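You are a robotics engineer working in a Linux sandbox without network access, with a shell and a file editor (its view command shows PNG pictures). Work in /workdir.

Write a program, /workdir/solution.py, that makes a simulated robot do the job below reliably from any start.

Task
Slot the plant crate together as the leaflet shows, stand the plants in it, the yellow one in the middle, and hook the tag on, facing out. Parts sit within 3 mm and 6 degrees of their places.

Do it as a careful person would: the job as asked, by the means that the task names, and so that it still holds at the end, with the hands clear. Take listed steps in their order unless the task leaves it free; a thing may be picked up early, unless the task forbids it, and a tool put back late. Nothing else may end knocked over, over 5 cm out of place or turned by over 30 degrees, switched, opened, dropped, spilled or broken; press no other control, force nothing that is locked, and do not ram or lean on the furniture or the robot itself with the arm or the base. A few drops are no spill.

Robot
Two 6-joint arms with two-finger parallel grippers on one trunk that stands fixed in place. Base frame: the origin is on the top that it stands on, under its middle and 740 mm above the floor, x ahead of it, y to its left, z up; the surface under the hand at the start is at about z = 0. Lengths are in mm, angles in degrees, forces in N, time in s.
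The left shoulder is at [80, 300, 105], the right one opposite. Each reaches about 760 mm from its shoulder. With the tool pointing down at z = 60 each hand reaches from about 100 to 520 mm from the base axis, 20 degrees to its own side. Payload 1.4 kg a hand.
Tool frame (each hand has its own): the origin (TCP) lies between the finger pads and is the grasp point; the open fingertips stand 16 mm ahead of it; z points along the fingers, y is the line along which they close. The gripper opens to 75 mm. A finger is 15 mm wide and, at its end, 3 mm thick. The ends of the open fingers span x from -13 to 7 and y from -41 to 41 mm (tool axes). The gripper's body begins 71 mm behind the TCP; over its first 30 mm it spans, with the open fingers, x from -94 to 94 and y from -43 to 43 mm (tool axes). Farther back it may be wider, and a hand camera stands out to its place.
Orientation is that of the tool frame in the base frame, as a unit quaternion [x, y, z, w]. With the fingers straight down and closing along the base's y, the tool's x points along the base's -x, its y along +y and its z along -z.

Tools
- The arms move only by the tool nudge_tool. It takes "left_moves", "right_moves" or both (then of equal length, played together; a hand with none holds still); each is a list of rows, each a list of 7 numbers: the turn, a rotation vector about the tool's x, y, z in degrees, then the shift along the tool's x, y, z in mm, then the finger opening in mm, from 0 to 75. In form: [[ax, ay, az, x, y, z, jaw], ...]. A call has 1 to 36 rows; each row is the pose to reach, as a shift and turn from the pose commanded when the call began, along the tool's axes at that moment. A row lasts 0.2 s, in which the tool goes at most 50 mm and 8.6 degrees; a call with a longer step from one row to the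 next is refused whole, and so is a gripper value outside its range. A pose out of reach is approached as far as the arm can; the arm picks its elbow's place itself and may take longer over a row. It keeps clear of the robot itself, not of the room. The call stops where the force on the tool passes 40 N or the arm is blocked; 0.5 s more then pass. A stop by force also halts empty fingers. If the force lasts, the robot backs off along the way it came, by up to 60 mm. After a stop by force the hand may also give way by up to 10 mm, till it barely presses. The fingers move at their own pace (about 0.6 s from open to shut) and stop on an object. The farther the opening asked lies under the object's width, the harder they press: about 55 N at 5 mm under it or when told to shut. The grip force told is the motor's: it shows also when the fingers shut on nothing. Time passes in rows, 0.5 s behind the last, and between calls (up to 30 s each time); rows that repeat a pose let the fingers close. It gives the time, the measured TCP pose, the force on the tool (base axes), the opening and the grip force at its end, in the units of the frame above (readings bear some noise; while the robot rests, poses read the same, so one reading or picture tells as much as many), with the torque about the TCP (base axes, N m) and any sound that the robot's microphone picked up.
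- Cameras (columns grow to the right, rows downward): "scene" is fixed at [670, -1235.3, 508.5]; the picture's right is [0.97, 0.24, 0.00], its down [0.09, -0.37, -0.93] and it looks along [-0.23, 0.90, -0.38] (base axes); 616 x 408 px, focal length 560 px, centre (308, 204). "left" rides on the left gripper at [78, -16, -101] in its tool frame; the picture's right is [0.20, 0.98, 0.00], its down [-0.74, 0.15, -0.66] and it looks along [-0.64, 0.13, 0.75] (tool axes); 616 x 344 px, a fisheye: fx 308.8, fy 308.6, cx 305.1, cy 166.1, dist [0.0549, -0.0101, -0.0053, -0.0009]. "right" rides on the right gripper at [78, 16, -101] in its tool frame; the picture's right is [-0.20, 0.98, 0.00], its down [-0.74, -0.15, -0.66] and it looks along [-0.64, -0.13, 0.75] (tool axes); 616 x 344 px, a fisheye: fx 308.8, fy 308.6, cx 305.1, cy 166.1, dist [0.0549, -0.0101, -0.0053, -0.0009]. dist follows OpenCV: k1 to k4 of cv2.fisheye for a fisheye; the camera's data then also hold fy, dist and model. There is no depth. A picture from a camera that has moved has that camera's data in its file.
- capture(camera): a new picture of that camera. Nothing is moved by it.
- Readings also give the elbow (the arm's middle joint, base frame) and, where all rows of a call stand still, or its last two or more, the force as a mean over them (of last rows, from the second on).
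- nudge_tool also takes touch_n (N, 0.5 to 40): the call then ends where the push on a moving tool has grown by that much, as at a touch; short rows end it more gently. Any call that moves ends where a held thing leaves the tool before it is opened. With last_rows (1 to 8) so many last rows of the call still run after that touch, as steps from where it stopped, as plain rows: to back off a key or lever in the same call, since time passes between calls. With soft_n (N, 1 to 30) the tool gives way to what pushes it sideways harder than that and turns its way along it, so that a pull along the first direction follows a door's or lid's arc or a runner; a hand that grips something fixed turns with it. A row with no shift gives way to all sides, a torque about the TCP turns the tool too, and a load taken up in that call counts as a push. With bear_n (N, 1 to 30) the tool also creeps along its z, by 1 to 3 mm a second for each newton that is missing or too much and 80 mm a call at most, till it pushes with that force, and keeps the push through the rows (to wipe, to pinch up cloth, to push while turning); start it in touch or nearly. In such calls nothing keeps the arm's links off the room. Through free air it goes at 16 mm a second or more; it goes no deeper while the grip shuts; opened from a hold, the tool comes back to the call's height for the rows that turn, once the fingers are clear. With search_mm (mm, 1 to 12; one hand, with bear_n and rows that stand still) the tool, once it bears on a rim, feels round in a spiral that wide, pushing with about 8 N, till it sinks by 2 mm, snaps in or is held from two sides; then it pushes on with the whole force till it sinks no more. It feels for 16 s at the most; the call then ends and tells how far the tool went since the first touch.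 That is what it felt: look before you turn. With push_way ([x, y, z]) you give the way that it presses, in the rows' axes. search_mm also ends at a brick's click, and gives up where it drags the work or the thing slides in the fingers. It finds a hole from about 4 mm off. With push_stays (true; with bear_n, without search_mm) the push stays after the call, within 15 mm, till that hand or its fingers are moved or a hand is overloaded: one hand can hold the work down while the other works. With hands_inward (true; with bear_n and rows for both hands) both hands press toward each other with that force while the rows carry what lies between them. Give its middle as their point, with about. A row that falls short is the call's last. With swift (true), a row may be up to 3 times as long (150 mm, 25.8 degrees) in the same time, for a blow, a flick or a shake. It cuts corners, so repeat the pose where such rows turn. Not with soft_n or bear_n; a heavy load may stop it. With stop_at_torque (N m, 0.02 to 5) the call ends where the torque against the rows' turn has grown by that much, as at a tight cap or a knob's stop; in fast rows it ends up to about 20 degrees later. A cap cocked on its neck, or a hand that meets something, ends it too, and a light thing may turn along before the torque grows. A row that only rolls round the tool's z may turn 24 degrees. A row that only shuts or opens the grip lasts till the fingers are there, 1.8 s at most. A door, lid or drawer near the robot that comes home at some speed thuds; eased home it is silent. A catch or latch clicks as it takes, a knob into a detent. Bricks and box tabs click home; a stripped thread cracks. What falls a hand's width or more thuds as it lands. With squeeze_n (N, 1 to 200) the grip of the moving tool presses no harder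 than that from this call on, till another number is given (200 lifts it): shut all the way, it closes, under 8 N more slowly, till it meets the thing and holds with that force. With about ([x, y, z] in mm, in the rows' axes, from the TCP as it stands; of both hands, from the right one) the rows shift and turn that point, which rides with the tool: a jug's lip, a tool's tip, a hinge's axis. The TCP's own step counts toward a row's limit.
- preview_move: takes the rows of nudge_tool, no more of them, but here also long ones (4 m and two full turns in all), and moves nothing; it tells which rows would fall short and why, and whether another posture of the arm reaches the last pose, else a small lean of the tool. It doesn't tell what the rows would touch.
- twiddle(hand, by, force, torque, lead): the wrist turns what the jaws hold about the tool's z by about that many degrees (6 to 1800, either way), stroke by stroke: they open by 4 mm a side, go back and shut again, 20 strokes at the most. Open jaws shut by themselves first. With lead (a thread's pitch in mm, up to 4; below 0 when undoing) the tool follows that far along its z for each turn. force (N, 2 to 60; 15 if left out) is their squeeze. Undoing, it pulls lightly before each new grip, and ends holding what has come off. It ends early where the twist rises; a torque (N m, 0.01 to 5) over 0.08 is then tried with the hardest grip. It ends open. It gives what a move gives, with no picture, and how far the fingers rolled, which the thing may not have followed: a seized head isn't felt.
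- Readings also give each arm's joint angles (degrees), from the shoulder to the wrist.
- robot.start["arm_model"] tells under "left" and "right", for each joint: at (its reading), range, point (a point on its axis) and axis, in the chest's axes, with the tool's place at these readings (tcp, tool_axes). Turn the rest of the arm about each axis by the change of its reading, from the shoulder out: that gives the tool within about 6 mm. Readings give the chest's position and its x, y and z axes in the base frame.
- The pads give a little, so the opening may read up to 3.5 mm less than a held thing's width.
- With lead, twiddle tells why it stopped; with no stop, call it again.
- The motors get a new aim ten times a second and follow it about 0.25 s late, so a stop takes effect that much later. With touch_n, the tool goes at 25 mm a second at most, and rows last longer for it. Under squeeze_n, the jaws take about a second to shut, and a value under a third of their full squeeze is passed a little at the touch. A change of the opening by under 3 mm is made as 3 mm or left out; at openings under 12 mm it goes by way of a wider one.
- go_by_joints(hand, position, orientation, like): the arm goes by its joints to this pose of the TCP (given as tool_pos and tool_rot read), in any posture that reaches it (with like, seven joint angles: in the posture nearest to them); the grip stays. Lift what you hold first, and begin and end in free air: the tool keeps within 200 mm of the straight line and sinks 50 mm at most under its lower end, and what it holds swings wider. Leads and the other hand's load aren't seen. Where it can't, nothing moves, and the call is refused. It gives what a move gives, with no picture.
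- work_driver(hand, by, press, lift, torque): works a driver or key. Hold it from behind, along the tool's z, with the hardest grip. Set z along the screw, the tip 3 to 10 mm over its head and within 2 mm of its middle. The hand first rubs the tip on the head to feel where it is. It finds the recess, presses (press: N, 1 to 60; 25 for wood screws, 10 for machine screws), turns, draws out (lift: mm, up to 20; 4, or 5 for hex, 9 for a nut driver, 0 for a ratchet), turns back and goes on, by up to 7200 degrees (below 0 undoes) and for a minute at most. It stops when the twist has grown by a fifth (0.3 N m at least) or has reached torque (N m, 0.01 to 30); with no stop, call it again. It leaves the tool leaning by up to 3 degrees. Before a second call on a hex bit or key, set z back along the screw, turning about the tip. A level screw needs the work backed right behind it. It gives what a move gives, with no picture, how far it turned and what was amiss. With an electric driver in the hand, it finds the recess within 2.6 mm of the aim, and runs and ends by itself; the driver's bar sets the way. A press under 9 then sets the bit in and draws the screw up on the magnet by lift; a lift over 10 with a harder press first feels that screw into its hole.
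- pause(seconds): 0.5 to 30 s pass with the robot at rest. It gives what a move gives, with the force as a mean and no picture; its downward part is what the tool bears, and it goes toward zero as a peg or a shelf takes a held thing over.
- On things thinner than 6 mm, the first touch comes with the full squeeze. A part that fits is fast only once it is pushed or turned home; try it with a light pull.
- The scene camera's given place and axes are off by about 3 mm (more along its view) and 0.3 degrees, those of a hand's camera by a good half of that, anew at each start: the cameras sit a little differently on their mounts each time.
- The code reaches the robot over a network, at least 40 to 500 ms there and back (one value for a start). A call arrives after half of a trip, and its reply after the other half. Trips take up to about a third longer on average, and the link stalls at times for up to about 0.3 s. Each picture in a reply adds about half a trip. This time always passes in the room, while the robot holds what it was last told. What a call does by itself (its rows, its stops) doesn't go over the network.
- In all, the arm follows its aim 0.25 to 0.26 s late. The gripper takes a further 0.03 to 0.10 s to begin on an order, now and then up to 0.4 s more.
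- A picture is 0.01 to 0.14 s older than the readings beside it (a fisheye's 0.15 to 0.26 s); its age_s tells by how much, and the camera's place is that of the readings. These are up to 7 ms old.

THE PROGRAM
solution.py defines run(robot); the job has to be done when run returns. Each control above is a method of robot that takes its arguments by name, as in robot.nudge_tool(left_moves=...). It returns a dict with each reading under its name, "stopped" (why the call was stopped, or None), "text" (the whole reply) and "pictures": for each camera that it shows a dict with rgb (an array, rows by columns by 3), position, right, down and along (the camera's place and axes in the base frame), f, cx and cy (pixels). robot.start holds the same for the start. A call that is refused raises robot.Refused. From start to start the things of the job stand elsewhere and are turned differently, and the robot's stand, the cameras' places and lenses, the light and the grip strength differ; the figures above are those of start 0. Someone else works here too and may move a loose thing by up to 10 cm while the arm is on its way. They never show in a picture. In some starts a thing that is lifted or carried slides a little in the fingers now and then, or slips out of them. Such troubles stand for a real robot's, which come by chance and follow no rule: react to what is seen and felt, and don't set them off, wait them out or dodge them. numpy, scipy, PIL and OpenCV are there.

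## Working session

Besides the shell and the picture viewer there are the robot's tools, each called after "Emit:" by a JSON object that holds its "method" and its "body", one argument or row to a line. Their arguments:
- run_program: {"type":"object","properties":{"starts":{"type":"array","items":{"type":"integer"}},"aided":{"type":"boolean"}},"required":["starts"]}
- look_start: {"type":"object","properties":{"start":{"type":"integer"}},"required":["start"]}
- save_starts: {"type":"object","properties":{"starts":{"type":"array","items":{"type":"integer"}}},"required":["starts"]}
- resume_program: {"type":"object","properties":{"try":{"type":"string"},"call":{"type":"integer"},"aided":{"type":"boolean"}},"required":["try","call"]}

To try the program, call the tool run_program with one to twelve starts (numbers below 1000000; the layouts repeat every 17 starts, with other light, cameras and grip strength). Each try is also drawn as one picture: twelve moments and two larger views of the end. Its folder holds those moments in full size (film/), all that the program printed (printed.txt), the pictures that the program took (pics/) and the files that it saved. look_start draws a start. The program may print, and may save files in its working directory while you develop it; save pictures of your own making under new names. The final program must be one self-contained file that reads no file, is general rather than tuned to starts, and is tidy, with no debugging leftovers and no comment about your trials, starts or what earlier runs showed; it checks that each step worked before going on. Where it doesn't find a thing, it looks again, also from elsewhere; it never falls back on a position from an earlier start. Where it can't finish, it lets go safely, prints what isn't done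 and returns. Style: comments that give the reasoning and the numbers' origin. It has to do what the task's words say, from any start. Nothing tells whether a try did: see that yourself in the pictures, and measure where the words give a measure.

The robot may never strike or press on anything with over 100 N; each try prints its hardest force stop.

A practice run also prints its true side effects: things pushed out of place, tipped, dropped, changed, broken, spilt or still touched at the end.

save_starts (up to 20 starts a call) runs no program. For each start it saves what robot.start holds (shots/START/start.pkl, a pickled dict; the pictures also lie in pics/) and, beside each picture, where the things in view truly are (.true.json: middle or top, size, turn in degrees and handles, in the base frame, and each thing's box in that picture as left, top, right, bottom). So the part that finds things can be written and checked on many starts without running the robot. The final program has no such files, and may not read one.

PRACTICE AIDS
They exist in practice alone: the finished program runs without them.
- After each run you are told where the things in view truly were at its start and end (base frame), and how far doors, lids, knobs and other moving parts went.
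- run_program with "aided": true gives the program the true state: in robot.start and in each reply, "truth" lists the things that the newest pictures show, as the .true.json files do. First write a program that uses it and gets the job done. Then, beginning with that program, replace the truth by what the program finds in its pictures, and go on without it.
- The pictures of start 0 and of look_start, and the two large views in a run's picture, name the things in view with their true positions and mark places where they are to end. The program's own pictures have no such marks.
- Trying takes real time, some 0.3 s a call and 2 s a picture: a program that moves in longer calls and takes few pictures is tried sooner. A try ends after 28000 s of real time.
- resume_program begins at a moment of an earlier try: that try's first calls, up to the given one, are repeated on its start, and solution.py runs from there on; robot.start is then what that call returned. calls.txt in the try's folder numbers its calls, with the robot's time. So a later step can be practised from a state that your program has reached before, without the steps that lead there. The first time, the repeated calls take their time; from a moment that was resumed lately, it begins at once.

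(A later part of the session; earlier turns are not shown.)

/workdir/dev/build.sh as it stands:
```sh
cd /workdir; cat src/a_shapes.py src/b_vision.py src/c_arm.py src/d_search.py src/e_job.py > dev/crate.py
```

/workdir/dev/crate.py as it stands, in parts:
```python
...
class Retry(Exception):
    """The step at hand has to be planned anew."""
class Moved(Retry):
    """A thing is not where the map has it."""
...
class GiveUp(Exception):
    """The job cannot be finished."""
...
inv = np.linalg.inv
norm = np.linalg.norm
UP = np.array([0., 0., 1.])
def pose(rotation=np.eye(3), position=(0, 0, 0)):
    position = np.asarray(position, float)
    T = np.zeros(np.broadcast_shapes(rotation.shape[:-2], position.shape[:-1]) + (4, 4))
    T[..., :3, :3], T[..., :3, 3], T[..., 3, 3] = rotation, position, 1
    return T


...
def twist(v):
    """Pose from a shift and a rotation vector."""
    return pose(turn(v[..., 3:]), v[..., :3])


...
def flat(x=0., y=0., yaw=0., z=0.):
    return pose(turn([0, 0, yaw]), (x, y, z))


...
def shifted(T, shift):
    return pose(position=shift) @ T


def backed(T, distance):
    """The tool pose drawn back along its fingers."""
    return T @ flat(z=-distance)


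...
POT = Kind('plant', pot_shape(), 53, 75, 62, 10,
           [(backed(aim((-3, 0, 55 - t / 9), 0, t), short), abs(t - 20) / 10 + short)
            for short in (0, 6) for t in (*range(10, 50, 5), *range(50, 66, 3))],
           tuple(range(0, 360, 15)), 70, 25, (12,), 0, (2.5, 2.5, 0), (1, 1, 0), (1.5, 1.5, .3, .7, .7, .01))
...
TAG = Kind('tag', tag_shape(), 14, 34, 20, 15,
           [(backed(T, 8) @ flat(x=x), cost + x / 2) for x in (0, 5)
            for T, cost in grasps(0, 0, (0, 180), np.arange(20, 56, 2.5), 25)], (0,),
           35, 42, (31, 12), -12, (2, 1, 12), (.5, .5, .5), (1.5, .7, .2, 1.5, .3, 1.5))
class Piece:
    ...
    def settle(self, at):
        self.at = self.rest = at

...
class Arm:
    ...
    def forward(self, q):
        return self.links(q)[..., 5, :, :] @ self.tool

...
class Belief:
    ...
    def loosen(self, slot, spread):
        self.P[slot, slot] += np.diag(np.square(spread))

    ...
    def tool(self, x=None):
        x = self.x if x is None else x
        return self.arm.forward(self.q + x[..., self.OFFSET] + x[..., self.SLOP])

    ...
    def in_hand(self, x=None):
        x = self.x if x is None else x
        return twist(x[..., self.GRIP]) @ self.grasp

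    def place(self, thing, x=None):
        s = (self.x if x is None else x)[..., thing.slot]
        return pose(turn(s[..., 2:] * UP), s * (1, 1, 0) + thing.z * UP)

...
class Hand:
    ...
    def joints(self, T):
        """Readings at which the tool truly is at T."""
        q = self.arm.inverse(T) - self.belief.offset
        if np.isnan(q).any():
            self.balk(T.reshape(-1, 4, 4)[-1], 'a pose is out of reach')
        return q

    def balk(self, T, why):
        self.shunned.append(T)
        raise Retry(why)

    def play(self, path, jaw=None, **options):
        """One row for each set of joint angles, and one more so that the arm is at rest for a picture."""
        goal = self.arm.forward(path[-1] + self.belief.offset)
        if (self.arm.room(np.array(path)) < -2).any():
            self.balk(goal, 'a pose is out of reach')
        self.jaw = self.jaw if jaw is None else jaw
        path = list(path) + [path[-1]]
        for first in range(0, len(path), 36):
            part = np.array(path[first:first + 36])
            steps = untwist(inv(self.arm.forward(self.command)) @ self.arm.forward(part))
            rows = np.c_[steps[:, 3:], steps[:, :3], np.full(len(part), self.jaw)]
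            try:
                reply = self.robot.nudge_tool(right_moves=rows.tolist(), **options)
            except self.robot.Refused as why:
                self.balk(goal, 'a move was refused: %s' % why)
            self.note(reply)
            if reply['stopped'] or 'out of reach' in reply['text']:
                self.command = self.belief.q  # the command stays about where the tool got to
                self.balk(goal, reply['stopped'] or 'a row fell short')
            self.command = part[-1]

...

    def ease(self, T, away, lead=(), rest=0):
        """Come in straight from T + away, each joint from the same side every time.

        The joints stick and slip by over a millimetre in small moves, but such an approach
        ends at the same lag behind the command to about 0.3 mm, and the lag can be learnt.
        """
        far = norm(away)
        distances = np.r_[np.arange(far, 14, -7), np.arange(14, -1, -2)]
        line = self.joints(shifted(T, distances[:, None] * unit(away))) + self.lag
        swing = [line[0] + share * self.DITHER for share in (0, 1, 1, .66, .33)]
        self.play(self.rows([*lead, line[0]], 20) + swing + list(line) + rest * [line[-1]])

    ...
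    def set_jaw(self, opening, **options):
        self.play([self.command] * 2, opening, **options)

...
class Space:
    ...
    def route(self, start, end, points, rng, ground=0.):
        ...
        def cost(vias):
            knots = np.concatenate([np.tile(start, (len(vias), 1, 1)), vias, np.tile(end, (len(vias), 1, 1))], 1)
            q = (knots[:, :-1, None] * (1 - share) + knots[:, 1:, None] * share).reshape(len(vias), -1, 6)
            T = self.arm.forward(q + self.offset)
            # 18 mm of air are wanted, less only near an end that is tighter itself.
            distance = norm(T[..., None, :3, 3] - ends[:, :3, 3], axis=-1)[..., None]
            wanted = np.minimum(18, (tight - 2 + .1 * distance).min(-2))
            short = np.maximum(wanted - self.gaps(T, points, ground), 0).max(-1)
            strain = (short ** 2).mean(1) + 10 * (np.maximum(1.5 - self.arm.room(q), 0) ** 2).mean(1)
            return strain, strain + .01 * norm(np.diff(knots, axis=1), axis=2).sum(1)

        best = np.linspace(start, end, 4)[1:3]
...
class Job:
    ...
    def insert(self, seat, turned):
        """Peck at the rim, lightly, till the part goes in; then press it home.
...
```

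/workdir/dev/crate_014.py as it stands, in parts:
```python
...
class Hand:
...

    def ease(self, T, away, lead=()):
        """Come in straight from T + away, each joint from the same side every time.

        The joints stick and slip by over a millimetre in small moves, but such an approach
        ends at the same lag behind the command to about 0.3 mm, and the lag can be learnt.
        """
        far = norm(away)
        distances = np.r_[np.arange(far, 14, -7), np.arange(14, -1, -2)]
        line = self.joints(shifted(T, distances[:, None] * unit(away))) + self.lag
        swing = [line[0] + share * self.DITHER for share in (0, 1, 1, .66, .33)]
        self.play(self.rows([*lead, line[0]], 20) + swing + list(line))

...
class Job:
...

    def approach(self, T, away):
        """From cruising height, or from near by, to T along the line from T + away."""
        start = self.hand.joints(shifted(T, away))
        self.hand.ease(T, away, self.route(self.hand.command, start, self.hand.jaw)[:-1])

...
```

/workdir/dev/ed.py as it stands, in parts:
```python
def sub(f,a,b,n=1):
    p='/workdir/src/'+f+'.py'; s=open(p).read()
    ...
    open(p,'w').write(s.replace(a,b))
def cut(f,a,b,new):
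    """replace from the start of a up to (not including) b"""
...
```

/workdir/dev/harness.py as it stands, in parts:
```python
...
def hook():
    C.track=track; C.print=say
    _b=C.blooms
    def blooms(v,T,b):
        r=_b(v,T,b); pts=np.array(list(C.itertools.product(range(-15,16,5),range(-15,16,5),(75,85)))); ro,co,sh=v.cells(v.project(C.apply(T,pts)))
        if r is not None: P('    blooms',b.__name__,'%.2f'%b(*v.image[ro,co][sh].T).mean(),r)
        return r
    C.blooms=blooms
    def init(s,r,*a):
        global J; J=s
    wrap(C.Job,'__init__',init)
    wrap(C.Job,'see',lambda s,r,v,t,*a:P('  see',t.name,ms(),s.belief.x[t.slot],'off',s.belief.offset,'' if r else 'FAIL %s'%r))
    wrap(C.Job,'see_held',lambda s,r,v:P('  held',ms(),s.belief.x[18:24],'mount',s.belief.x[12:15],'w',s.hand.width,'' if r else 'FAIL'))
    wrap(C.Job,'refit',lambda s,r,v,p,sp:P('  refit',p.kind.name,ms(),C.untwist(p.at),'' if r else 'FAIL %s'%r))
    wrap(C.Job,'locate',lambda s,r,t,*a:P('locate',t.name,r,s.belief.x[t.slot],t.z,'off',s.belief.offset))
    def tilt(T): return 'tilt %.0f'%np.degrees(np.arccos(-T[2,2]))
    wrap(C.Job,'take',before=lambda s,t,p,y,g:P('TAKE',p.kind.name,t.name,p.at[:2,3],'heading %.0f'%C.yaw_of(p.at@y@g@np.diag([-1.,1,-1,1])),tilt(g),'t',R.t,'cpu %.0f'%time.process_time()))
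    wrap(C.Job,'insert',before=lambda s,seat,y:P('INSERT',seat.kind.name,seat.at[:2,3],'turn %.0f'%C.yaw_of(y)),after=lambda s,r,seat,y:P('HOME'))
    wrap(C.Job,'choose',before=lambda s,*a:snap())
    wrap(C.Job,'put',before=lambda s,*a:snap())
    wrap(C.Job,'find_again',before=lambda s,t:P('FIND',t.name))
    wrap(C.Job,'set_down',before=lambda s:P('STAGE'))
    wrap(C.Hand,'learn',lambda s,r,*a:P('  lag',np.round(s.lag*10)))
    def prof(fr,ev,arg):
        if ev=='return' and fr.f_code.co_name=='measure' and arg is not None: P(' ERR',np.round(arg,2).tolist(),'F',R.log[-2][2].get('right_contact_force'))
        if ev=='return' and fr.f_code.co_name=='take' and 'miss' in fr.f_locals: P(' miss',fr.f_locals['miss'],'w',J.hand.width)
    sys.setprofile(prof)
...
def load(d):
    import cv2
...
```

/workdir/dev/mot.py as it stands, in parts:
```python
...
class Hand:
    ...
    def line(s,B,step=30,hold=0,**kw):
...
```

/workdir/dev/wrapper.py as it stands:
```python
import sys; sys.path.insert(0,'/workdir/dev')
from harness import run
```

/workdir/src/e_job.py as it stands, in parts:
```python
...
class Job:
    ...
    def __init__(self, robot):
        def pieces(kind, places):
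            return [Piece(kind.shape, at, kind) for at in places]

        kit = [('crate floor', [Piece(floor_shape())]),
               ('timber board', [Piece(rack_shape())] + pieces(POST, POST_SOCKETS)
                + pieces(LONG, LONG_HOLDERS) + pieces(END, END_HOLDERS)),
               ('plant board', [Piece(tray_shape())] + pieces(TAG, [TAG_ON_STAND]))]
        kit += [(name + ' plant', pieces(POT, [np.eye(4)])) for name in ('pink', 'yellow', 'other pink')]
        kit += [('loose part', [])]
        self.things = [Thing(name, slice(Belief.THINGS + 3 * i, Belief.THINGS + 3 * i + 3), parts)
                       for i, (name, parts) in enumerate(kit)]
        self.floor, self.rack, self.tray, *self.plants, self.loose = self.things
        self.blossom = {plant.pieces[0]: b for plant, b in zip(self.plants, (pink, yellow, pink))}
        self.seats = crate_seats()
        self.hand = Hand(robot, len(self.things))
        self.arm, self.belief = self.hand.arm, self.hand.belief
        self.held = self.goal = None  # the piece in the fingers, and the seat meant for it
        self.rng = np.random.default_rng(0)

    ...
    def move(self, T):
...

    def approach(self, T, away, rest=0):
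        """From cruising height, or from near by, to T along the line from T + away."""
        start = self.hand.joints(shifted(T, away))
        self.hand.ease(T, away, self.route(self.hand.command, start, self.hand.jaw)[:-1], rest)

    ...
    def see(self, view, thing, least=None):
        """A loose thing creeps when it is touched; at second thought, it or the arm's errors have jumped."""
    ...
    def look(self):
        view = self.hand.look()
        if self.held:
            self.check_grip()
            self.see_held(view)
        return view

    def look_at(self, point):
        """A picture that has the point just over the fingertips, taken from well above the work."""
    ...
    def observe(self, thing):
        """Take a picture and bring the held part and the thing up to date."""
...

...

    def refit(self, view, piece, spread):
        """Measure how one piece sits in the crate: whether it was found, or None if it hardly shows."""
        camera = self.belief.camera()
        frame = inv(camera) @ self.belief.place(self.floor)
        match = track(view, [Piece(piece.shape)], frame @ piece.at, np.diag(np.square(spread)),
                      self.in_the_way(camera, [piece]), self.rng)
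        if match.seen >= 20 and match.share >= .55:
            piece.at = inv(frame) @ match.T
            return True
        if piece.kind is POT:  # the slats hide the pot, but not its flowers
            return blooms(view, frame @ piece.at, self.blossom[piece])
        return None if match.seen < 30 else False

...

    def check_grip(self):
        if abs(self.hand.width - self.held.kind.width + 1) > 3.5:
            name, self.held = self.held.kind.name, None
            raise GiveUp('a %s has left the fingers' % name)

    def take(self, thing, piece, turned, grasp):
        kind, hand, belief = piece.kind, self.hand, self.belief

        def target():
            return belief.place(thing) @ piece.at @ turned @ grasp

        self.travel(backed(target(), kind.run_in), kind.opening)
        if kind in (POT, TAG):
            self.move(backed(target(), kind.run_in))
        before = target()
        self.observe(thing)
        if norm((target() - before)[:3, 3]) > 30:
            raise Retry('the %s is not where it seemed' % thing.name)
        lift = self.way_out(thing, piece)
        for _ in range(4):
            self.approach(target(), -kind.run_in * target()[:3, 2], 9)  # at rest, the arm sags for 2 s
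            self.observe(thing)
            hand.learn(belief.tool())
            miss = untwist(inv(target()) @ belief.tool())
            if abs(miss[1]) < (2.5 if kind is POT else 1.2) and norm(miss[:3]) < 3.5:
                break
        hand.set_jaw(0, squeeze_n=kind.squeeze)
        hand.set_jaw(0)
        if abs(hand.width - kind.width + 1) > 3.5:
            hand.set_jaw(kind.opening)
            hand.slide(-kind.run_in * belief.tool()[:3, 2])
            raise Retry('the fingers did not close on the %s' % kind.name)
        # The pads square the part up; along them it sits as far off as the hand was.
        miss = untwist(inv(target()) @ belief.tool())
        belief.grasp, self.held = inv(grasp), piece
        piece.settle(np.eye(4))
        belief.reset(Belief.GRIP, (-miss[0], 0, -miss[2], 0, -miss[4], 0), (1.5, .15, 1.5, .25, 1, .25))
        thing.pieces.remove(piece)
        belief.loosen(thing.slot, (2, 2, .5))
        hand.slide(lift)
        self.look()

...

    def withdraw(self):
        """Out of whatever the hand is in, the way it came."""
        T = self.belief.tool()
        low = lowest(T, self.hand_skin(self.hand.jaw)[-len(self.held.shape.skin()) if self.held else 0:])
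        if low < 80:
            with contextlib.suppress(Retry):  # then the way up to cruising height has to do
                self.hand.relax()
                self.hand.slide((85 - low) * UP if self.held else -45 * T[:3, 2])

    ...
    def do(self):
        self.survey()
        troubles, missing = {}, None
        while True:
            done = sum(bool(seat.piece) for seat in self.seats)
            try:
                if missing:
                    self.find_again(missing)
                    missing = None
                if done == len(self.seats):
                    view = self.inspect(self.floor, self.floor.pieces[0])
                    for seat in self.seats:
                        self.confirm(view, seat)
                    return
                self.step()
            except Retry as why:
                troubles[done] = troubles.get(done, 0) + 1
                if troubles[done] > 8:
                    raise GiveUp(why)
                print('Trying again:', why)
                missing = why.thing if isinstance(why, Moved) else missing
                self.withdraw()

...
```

```bash
cd /workdir; head -18 runs/016_start0/printed.txt; cp dev/wrapper.py solution.py; cat > dev/shut.py <<'E'
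import sys,pickle; sys.path.insert(0,'/workdir/dev')
import crate as C, numpy as np
from scipy.spatial.transform import Rotation as Ro
np.set_printoptions(precision=1,suppress=True,linewidth=200,sign=' ')
for d in sys.argv[1:]:
    L=pickle.load(open('/workdir/runs/%s/log.pkl'%d,'rb'))
    rd=lambda r:C.pose(Ro.from_quat(r['right_tool_rot']).as_matrix(),r['right_tool_pos'])
    T=rd(L[0][2]); last=T; w=75; print(d)
    for i,(n,k,r) in enumerate(L):
        if n!='nudge_tool': continue
        row=np.array(k['right_moves'][-1]); T=T@C.twist(np.r_[row[3:6],row[:3]])
        if r['stopped']: T=rd(r)
        if 'squeeze_n' in k and row[6]==0:
            print(i,'w%4.0f r%4.0f'%(r['right_width'],np.hypot(T[0,3]-60,T[1,3]+300)),'before',(last-T)[:3,3],'after',(rd(r)-T)[:3,3],'dt %.1f'%(r['time']-t))
        last=rd(r); t=r['time']
E
python3 dev/shut.py 015_start9 015_start8 015_start4
```

```text
approach                     12.2 [359.6, -865.6, 72.3] cmd [ 360.4 -865.1   70. ] [-2.9, 4.3, 0.1] [ 0.12  0.51 -0.82  0.92  0.23  0.23]
still rows                   13.5 [359.6, -865.6, 72.4] cmd [ 360.4 -865.1   70. ] [-1.9, 2.9, -0.9] [ 0.12  0.52 -0.81  0.9   0.23  0.23]
still rows                   16.8 [359.7, -865.6, 72.4] cmd [ 360.4 -865.1   70. ] [-1.9, 3.0, 0.2] [ 0.12  0.51 -0.78  0.89  0.22  0.23]
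shut                         22.6 [359.9, -865.6, 70.7] cmd [ 360.4 -865.1   70. ] [-0.6, 0.7, -0.7] [-0.    0.1  -0.14  0.23 -0.22  0.01]
shut again                   24.0 [359.9, -865.6, 70.7] cmd [ 360.4 -865.1   70. ] [-0.4, 0.7, 0.9] [-0.    0.1  -0.14  0.23 -0.22  0.01]
open                         25.8 [359.9, -865.6, 70.7] cmd [ 360.4 -865.1   70. ] [-0.4, 1.4, 0.0] [-0.    0.1  -0.14  0.23 -0.22  0.01]
approach                     34.4 [359.0, -865.3, 72.9] cmd [ 360.4 -865.1   70. ] [-1.7, 3.5, -1.2] [ 0.12  0.31  0.03 -0.25  0.11  0.32]
pause                        38.1 [359.1, -865.4, 72.9] cmd [ 360.4 -865.1   70. ] [-1.5, 2.7, -1.2] [ 0.11  0.38 -0.18  0.04  0.06  0.32]
shut                         43.9 [359.3, -865.5, 70.5] cmd [ 360.4 -865.1   70. ] [0.6, -1.7, 0.2] [ 0.09  0.12 -0.17  0.13 -0.04  0.07]
shut again                   45.2 [359.3, -865.5, 70.5] cmd [ 360.4 -865.1   70. ] [0.2, -0.4, 0.0] [ 0.09  0.12 -0.17  0.13 -0.04  0.07]
open                         47.0 [359.3, -865.5, 70.5] cmd [ 360.4 -865.1   70. ] [0.5, -0.4, -0.8] [ 0.09  0.12 -0.17  0.13 -0.04  0.07]
approach                     55.6 [358.7, -865.5, 72.9] cmd [ 360.4 -865.1   70. ] [-2.5, 2.8, -0.2] [ 0.24  0.52 -0.55  0.42  0.4   0.15]
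shut                         61.5 [359.8, -864.7, 70.8] cmd [ 360.4 -865.1   70. ] [-0.4, -0.1, 0.7] [ 0.05  0.17 -0.09 -0.12  0.07 -0.13]
shut again                   62.9 [359.8, -864.6, 70.8] cmd [ 360.4 -865.1   70. ] [0.2, -0.6, -0.3] [ 0.05  0.2  -0.14 -0.1   0.06 -0.13]
open                         64.7 [360.0, -864.6, 70.8] cmd [ 360.4 -865.1   70. ] [-0.4, 2.1, 0.5] [-0.01  0.24 -0.29  0.1  -0.1  -0.17]
approach                     73.4 [359.3, -865.2, 72.1] cmd [ 360.4 -865.1   70. ] [-2.9, 3.0, -0.1] [ 0.1   0.35 -0.28  0.14  0.07  0.13]
jaw 70                       74.7 [359.6, -865.5, 72.5] cmd [ 360.4 -865.1   70. ] [-0.7, 0.2, -0.1] [ 0.07  0.38 -0.38  0.39 -0.02  0.08]
shut                         80.2 [359.7, -865.8, 70.1] cmd [ 360.4 -865.1   70. ] [0.3, 0.4, 0.3] [ 0.03  0.02 -0.11  0.23 -0.17  0.08]
015_start9
62 w  23 r 157 before [-0.   0.9  1.3] after [-0.3  0.5  1. ] dt 1.7
87 w  23 r 225 before [-0.2  0.1  0.8] after [ 0.3 -0.4 -0.4] dt 1.7
113 w  23 r 166 before [ 0.5 -0.3  1.5] after [ 0.6 -0.1  1. ] dt 1.7
140 w  23 r 194 before [ 0.6 -0.1  0.3] after [ 0.3  0.3 -0.2] dt 1.8
166 w   5 r 326 before [ 1.   0.3  1.3] after [ 1.1  0.1  1.3] dt 1.8
194 w   5 r 385 before [ 1.3  0.   2.1] after [ 1.2 -0.6  1.5] dt 1.7
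224 w   5 r 283 before [ 0.  -0.2  1. ] after [-0.1 -0.1 -0.6] dt 1.6
256 w   5 r 252 before [-0.5  1.7  0.8] after [-0.5  0.1 -0.7] dt 2.0
287 w  51 r 572 before [-2.  -0.8  1.3] after [ 0.3 -1.1 -1. ] dt 2.9
325 w  51 r 648 before [ 0.1  0.4  4.1] after [ 0.   0.4 -0.2] dt 3.0
346 w  51 r 332 before [ 1.   0.1  2.1] after [ 0.2 -0.2 -0.2] dt 2.9
376 w  51 r 689 before [-0.6 -0.7  3.3] after [-0.2 -1.   0.9] dt 3.0
409 w  13 r 620 before [ 0.4 -0.8  4.2] after [-1.2 -0.3 -1.5] dt 2.8
015_start8
45 w  23 r 177 before [-0.2  1.1  1.4] after [ 0.1 -0.   1. ] dt 1.7
73 w  23 r 185 before [ 0.2  0.6  1.4] after [-0.1  0.2  1.1] dt 1.8
101 w  23 r 185 before [ 1.5  1.1  1.6] after [ 0.5  0.5  1. ] dt 1.6
127 w  23 r 203 before [ 0.   0.8  1.8] after [ 0.3  0.5  0.9] dt 1.7
153 w   5 r 353 before [ 1.4  1.3  2.3] after [ 0.7  0.5  1.2] dt 1.7
187 w   5 r 413 before [ 1.7  0.7  2.4] after [ 1.5  0.2 -0. ] dt 1.7
215 w   5 r 269 before [ 0.   1.4  1.7] after [ 0.   0.4  1.5] dt 1.7
241 w   5 r 281 before [ 1.4  0.9  1. ] after [ 0.5  0.8  1. ] dt 1.6
270 w  51 r 570 before [-1.7 -1.5  1.6] after [ 0.2 -0.9  0.3] dt 3.5
300 w  52 r 666 before [ 1.4  1.5  2.9] after [-0.4  1.3 -3.1] dt 2.8
324 w  51 r 324 before [ 1.1 -0.5  2.3] after [ 0.3 -0.  -0.1] dt 3.5
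354 w  52 r 670 before [ 1.1  1.4  2.6] after [-0.3  1.6 -5.2] dt 3.3
387 w  13 r 562 before [ 0.3  2.1  1.8] after [ 1.3  1.3 -0.4] dt 2.8
015_start4
62 w  23 r 216 before [ 0.6  0.2  1.5] after [ 0.9  0.2  1. ] dt 2.1
93 w  23 r 217 before [-0.1  1.2  2.4] after [ 0.5  0.3  1.8] dt 2.2
120 w  23 r 259 before [-0.1  1.1  1.7] after [ 0.3  1.6  1. ] dt 2.0
152 w  23 r 236 before [ 0.1  0.3  2.1] after [-0.4  0.7  1.7] dt 2.1
187 w   5 r 384 before [ 0.6  0.5  2.1] after [ 0.6  0.5  0.5] dt 2.1
217 w   5 r 442 before [ 0.8  0.4  2.7] after [ 0.4  0.5  2.3] dt 2.1
243 w   5 r 309 before [-0.5  1.6  1.2] after [-1.4  0.7  0.3] dt 2.1
269 w   5 r 328 before [ 0.1  1.4  2.3] after [ 0.3  1.1  1.4] dt 2.1
303 w  51 r 546 before [-1.6 -0.1  1.1] after [-1.  -0.3 -0.8] dt 3.5
333 w  52 r 635 before [ 0.6 -1.   2.8] after [ 0.3 -0.   0.3] dt 3.5
366 w  51 r 661 before [ 1.  0.  3.] after [ 0.9  0.   0.6] dt 3.3
397 w  13 r 573 before [-0.5  1.2  3. ] after [-0.4  1.3 -0.1] dt 3.2
```

```bash
cd /workdir; cat dev/ed.py; cat > dev/detours.py <<'E'
import sys,pickle; sys.path.insert(0,'/workdir/dev')
import crate as C, numpy as np
from scipy.spatial.transform import Rotation as Ro
for d in sys.argv[1:]:
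    L=pickle.load(open('%s/log.pkl'%d,'rb'))
    rd=lambda r:C.pose(Ro.from_quat(r['right_tool_rot']).as_matrix(),r['right_tool_pos'])
    T=rd(L[0][2]); out=[]
    for i,(n,k,r) in enumerate(L):
        if n!='nudge_tool': continue
        rows=np.array(k['right_moves']); P=T@C.twist(np.c_[rows[:,3:6],rows[:,:3]]); p=np.vstack([T[:3,3],P[:,:3,3]]); T=P[-1]
        if r['stopped']: T=rd(r)
        ln=np.linalg.norm(np.diff(p,axis=0),axis=1).sum(); st=np.linalg.norm(p[-1]-p[0])
        if ln-st>200 or p[:,2].max()>330: out.append('%d:%.0f/%.0f z%.0f'%(i,ln,st,p[:,2].max()))
    print(d,' '.join(out))
E
python3 dev/detours.py runs/015_start* runs/014_start*
```

```text
def sub(f,a,b,n=1):
    p='/workdir/src/'+f+'.py'; s=open(p).read()
    assert s.count(a)>=1,(f,a[:60]); assert n!=1 or s.count(a)==1,('many',f,a[:60])
    open(p,'w').write(s.replace(a,b))
def cut(f,a,b,new):
    """replace from the start of a up to (not including) b"""
    p='/workdir/src/'+f+'.py'; s=open(p).read()
    i=s.index(a); j=s.index(b,i+1) if b else len(s)
    open(p,'w').write(s[:i]+new+s[j:])
runs/015_start10 
runs/015_start4 
runs/015_start5 324:263/4 z126
runs/015_start6 
runs/015_start8 
runs/015_start9 315:517/38 z296 318:663/69 z375 321:688/374 z500 322:395/368 z386
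runs/014_start13 346:410/202 z257 412:218/17 z197
runs/014_start15 124:280/2 z165 324:380/5 z230
runs/014_start3 426:246/39 z210
runs/014_start5 43:208/3 z147
```

```bash
cd /workdir; cp dev/crate.py dev/crate_015.py; cat > /tmp/e1.py <<'E'
import sys; sys.path.insert(0,'/workdir/dev')
from ed import *
sub('c_arm',"""            return strain, strain + .01 * norm(np.diff(knots, axis=1), axis=2).sum(1)
""","""            swing = norm(np.diff(knots, axis=1), axis=2).sum(1)
            length = distance[:, 0, 0, 0] + norm(np.diff(T[..., :3, 3], axis=1), axis=2).sum(1)
            return strain, strain + .01 * swing + .02 * length
""")
sub('c_arm',"""    def ease(self, T, away, lead=(), rest=0):""","""    def ease(self, T, away, lead=()):""")
sub('c_arm',"""swing + list(line) + rest * [line[-1]])""","""swing + list(line))""")
sub('e_job',"""    def approach(self, T, away, rest=0):""","""    def approach(self, T, away):""")
sub('e_job',"""self.hand.jaw)[:-1], rest)""","""self.hand.jaw)[:-1])""")
cut('e_job',"""        for _ in range(4):
            self.approach(target(), -kind.run_in""","""        hand.set_jaw(0, squeeze_n""","""        self.move(backed(target(), kind.run_in))
        hand.straight(target())
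        self.observe(thing)
        if norm((target() - belief.tool())[:3, 3]) > 10:
            raise Retry('the hand is not at the %s' % kind.name)
        # Shutting shakes the joints free of their friction, and the arm then settles on its command.
        hand.straight(target())
""")
sub('c_arm',"""    def ease(self, T""","""    def straight(self, T):
        \"\"\"On a straight line to T, which is turned much as the tool is.\"\"\"
        away = (self.arm.forward(self.command + self.belief.offset) - T)[:3, 3]
        shares = np.linspace(1, 0, int(norm(away) / 7) + 2)[1:, None]
        self.play(self.rows(self.joints(shifted(T, shares * away))))

    def ease(self, T""")
sub('e_job',"""        if kind in (POT, TAG):
            self.move(backed(target(), kind.run_in))
""","""        if kind in (POT, TAG):
            self.move(backed(target(), kind.run_in))
""")
# the grip
cut('e_job',"""    def check_grip(self):""","""    def take(self""","""    def holds(self, kind):
        \"\"\"The pads give, so the opening reads about a millimetre under the part's width.\"\"\"
        return abs(self.hand.width - kind.width + 1) < 3.5

""")
sub('e_job',"""        if abs(hand.width - kind.width + 1) > 3.5:
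            hand.set_jaw(kind.opening)""","""        if not self.holds(kind):
            hand.set_jaw(kind.opening)""")
sub('e_job',"""            self.check_grip()
""","""            if not self.holds(self.held.kind):
                raise Retry('a %s has left the fingers' % self.held.kind.name)
""")
sub('e_job',"""        thing.pieces.remove(piece)
        belief.loosen(thing.slot, (2, 2, .5))""","""        self.origin = thing, piece.rest
        thing.pieces.remove(piece)
        piece.settle(np.eye(4))
        belief.loosen(thing.slot, (2, 2, .5))""")
sub('e_job',"""        belief.grasp, self.held = inv(grasp), piece
        piece.settle(np.eye(4))
""","""        belief.grasp, self.held = inv(grasp), piece
""")
sub('e_job',"""        self.held = self.goal = None  # the piece in the fingers, and the seat meant for it
""","""        self.held = self.goal = self.origin = None  # the piece in the fingers, its seat, and where it stood
        self.fallen = None  # a piece that has slipped out, and the point where that was noticed
""")
sub('e_job',"""    def refit(self, view, piece, spread):
        \"\"\"Measure how one piece sits in the crate: whether it was found, or None if it hardly shows.\"\"\"
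        camera = self.belief.camera()
        frame = inv(camera) @ self.belief.place(self.floor)
""","""    def refit(self, view, piece, spread, thing=None):
        \"\"\"Measure how one piece sits in the crate: whether it was found, or None if it hardly shows.\"\"\"
        camera = self.belief.camera()
        frame = inv(camera) @ self.belief.place(thing or self.floor)
""")
sub('e_job',"""    def withdraw(self):
        \"\"\"Out of whatever the hand is in, the way it came.\"\"\"
        T = self.belief.tool()
""","""    def recover(self):
        \"\"\"Put the piece that slipped out back on the map.\"\"\"
        (piece, point), (thing, at) = self.fallen, self.origin
        piece.settle(at)
        if piece.kind is POT:
            thing.pieces.append(piece)
            self.fallen = None
            raise Moved(thing)
        view = self.look_at((self.belief.place(thing) @ at)[:3, 3] * (1, 1, 0) + 30 * UP)
        if thing.pieces and not self.see(view, thing):
            raise Moved(thing)
        if not self.refit(view, piece, (8, 1, .5, 2, .5, 1), thing):
            raise GiveUp('a %s has fallen' % piece.kind.name)
        piece.settle(at @ flat(x=(inv(at) @ piece.at)[0, 3]))
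        thing.pieces.append(piece)
        self.fallen = None

    def withdraw(self):
        \"\"\"Out of whatever the hand is in, the way it came.\"\"\"
        T = self.belief.tool()
        if self.held and not self.holds(self.held.kind):
            self.fallen, self.held = (self.held, (T @ self.belief.in_hand())[:3, 3]), None
""")
sub('e_job',"""                if done == len(self.seats):""","""                if self.fallen:
                    self.recover()
                if done == len(self.seats):""")
sub('c_arm',"""                self.balk(goal, reply['stopped'] or 'a row fell short')""","""                if 'left the tool' in reply['text']:
                    raise Retry('a part has left the fingers')
                self.balk(goal, reply['stopped'] or 'a row fell short')""")
E
python3 /tmp/e1.py; sh dev/build.sh; sed -i 's/lambda s,r,v,p,sp:P/lambda s,r,v,p,sp,*a:P/' dev/harness.py; sed -n '/def take/,/def let_go/p' src/e_job.py; python3 -c "import sys; sys.path.insert(0,'dev'); import crate"
```

```text
        def take_cost(t, p, space):
            lean = 3.5 * (kind in (LONG, END) and t is self.rack)  # a holder lets a slat lean by 5 degrees
            return self.rate(kind, self.belief.place(t) @ p.at, grasps, space, kind.opening, self.way_out(t, p), lean)

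        takes = [take_cost(t, p, self.space(p)) for t, p in sources]
        puts = np.array([self.rate_seat(seat, grasps)[0] for seat in seats])
        if kind is POT:
            # One that is too far for a grasp that also suits the crate is taken anyhow, and set down nearer.
            for (seat, put), (source, take) in itertools.product(zip(seats, puts), zip(sources, takes)):
                cost = take[0] + extra + np.minimum(put, 2 * CRAMPED)
                if seat.blossom is self.blossom[source[1]] and cost.min() < 4 * CRAMPED:
                    return (*source, take[1][cost.argmin()], grasps[cost.argmin()], seat)
            raise GiveUp('no plant is within reach')
        # Each of the others must keep a seat that it can be taken to once its neighbours are gone.
        cleared = self.space(*(p for _, p in sources))
        later = np.array([take_cost(t, p, cleared)[0] for t, p in sources])[:, None] + puts + extra
        now = np.array([take for take, _ in takes])[:, None] + puts + extra
        later = np.minimum(later.min(2), 1000)
        total, i, j = min((now[i, j].min() + later[order, range(len(seats))].sum() - later[i, j], i, j)
                          for order in itertools.permutations(range(len(sources))) for j, i in enumerate(order))
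        if np.isinf(total):
            raise GiveUp('no grasp takes a %s to its place' % kind.name)
        best = now[i, j].argmin()
        return (*sources[i], takes[i][1][best], grasps[best], seats[j])

    # ------------------------------------------------------------ taking and putting

    def holds(self, kind):
        """The pads give, so the opening reads about a millimetre under the part's width."""
        return abs(self.hand.width - kind.width + 1) < 3.5

    def take(self, thing, piece, turned, grasp):
        kind, hand, belief = piece.kind, self.hand, self.belief

        def target():
            return belief.place(thing) @ piece.at @ turned @ grasp

        self.travel(backed(target(), kind.run_in), kind.opening)
        if kind in (POT, TAG):
            self.move(backed(target(), kind.run_in))
        before = target()
        self.observe(thing)
        if norm((target() - before)[:3, 3]) > 30:
            raise Retry('the %s is not where it seemed' % thing.name)
        lift = self.way_out(thing, piece)
        self.move(backed(target(), kind.run_in))
        hand.straight(target())
        self.observe(thing)
        if norm((target() - belief.tool())[:3, 3]) > 10:
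            raise Retry('the hand is not at the %s' % kind.name)
        # Shutting shakes the joints free of their friction, and the arm then settles on its command.
        hand.straight(target())
        hand.set_jaw(0, squeeze_n=kind.squeeze)
        hand.set_jaw(0)
        if not self.holds(kind):
            hand.set_jaw(kind.opening)
            hand.slide(-kind.run_in * belief.tool()[:3, 2])
            raise Retry('the fingers did not close on the %s' % kind.name)
        # The pads square the part up; along them it sits as far off as the hand was.
        miss = untwist(inv(target()) @ belief.tool())
        belief.grasp, self.held = inv(grasp), piece
        belief.reset(Belief.GRIP, (-miss[0], 0, -miss[2], 0, -miss[4], 0), (1.5, .15, 1.5, .25, 1, .25))
        self.origin = thing, piece.rest
        thing.pieces.remove(piece)
        piece.settle(np.eye(4))
        belief.loosen(thing.slot, (2, 2, .5))
        hand.slide(lift)
        self.look()

    def let_go(self, thing):
```

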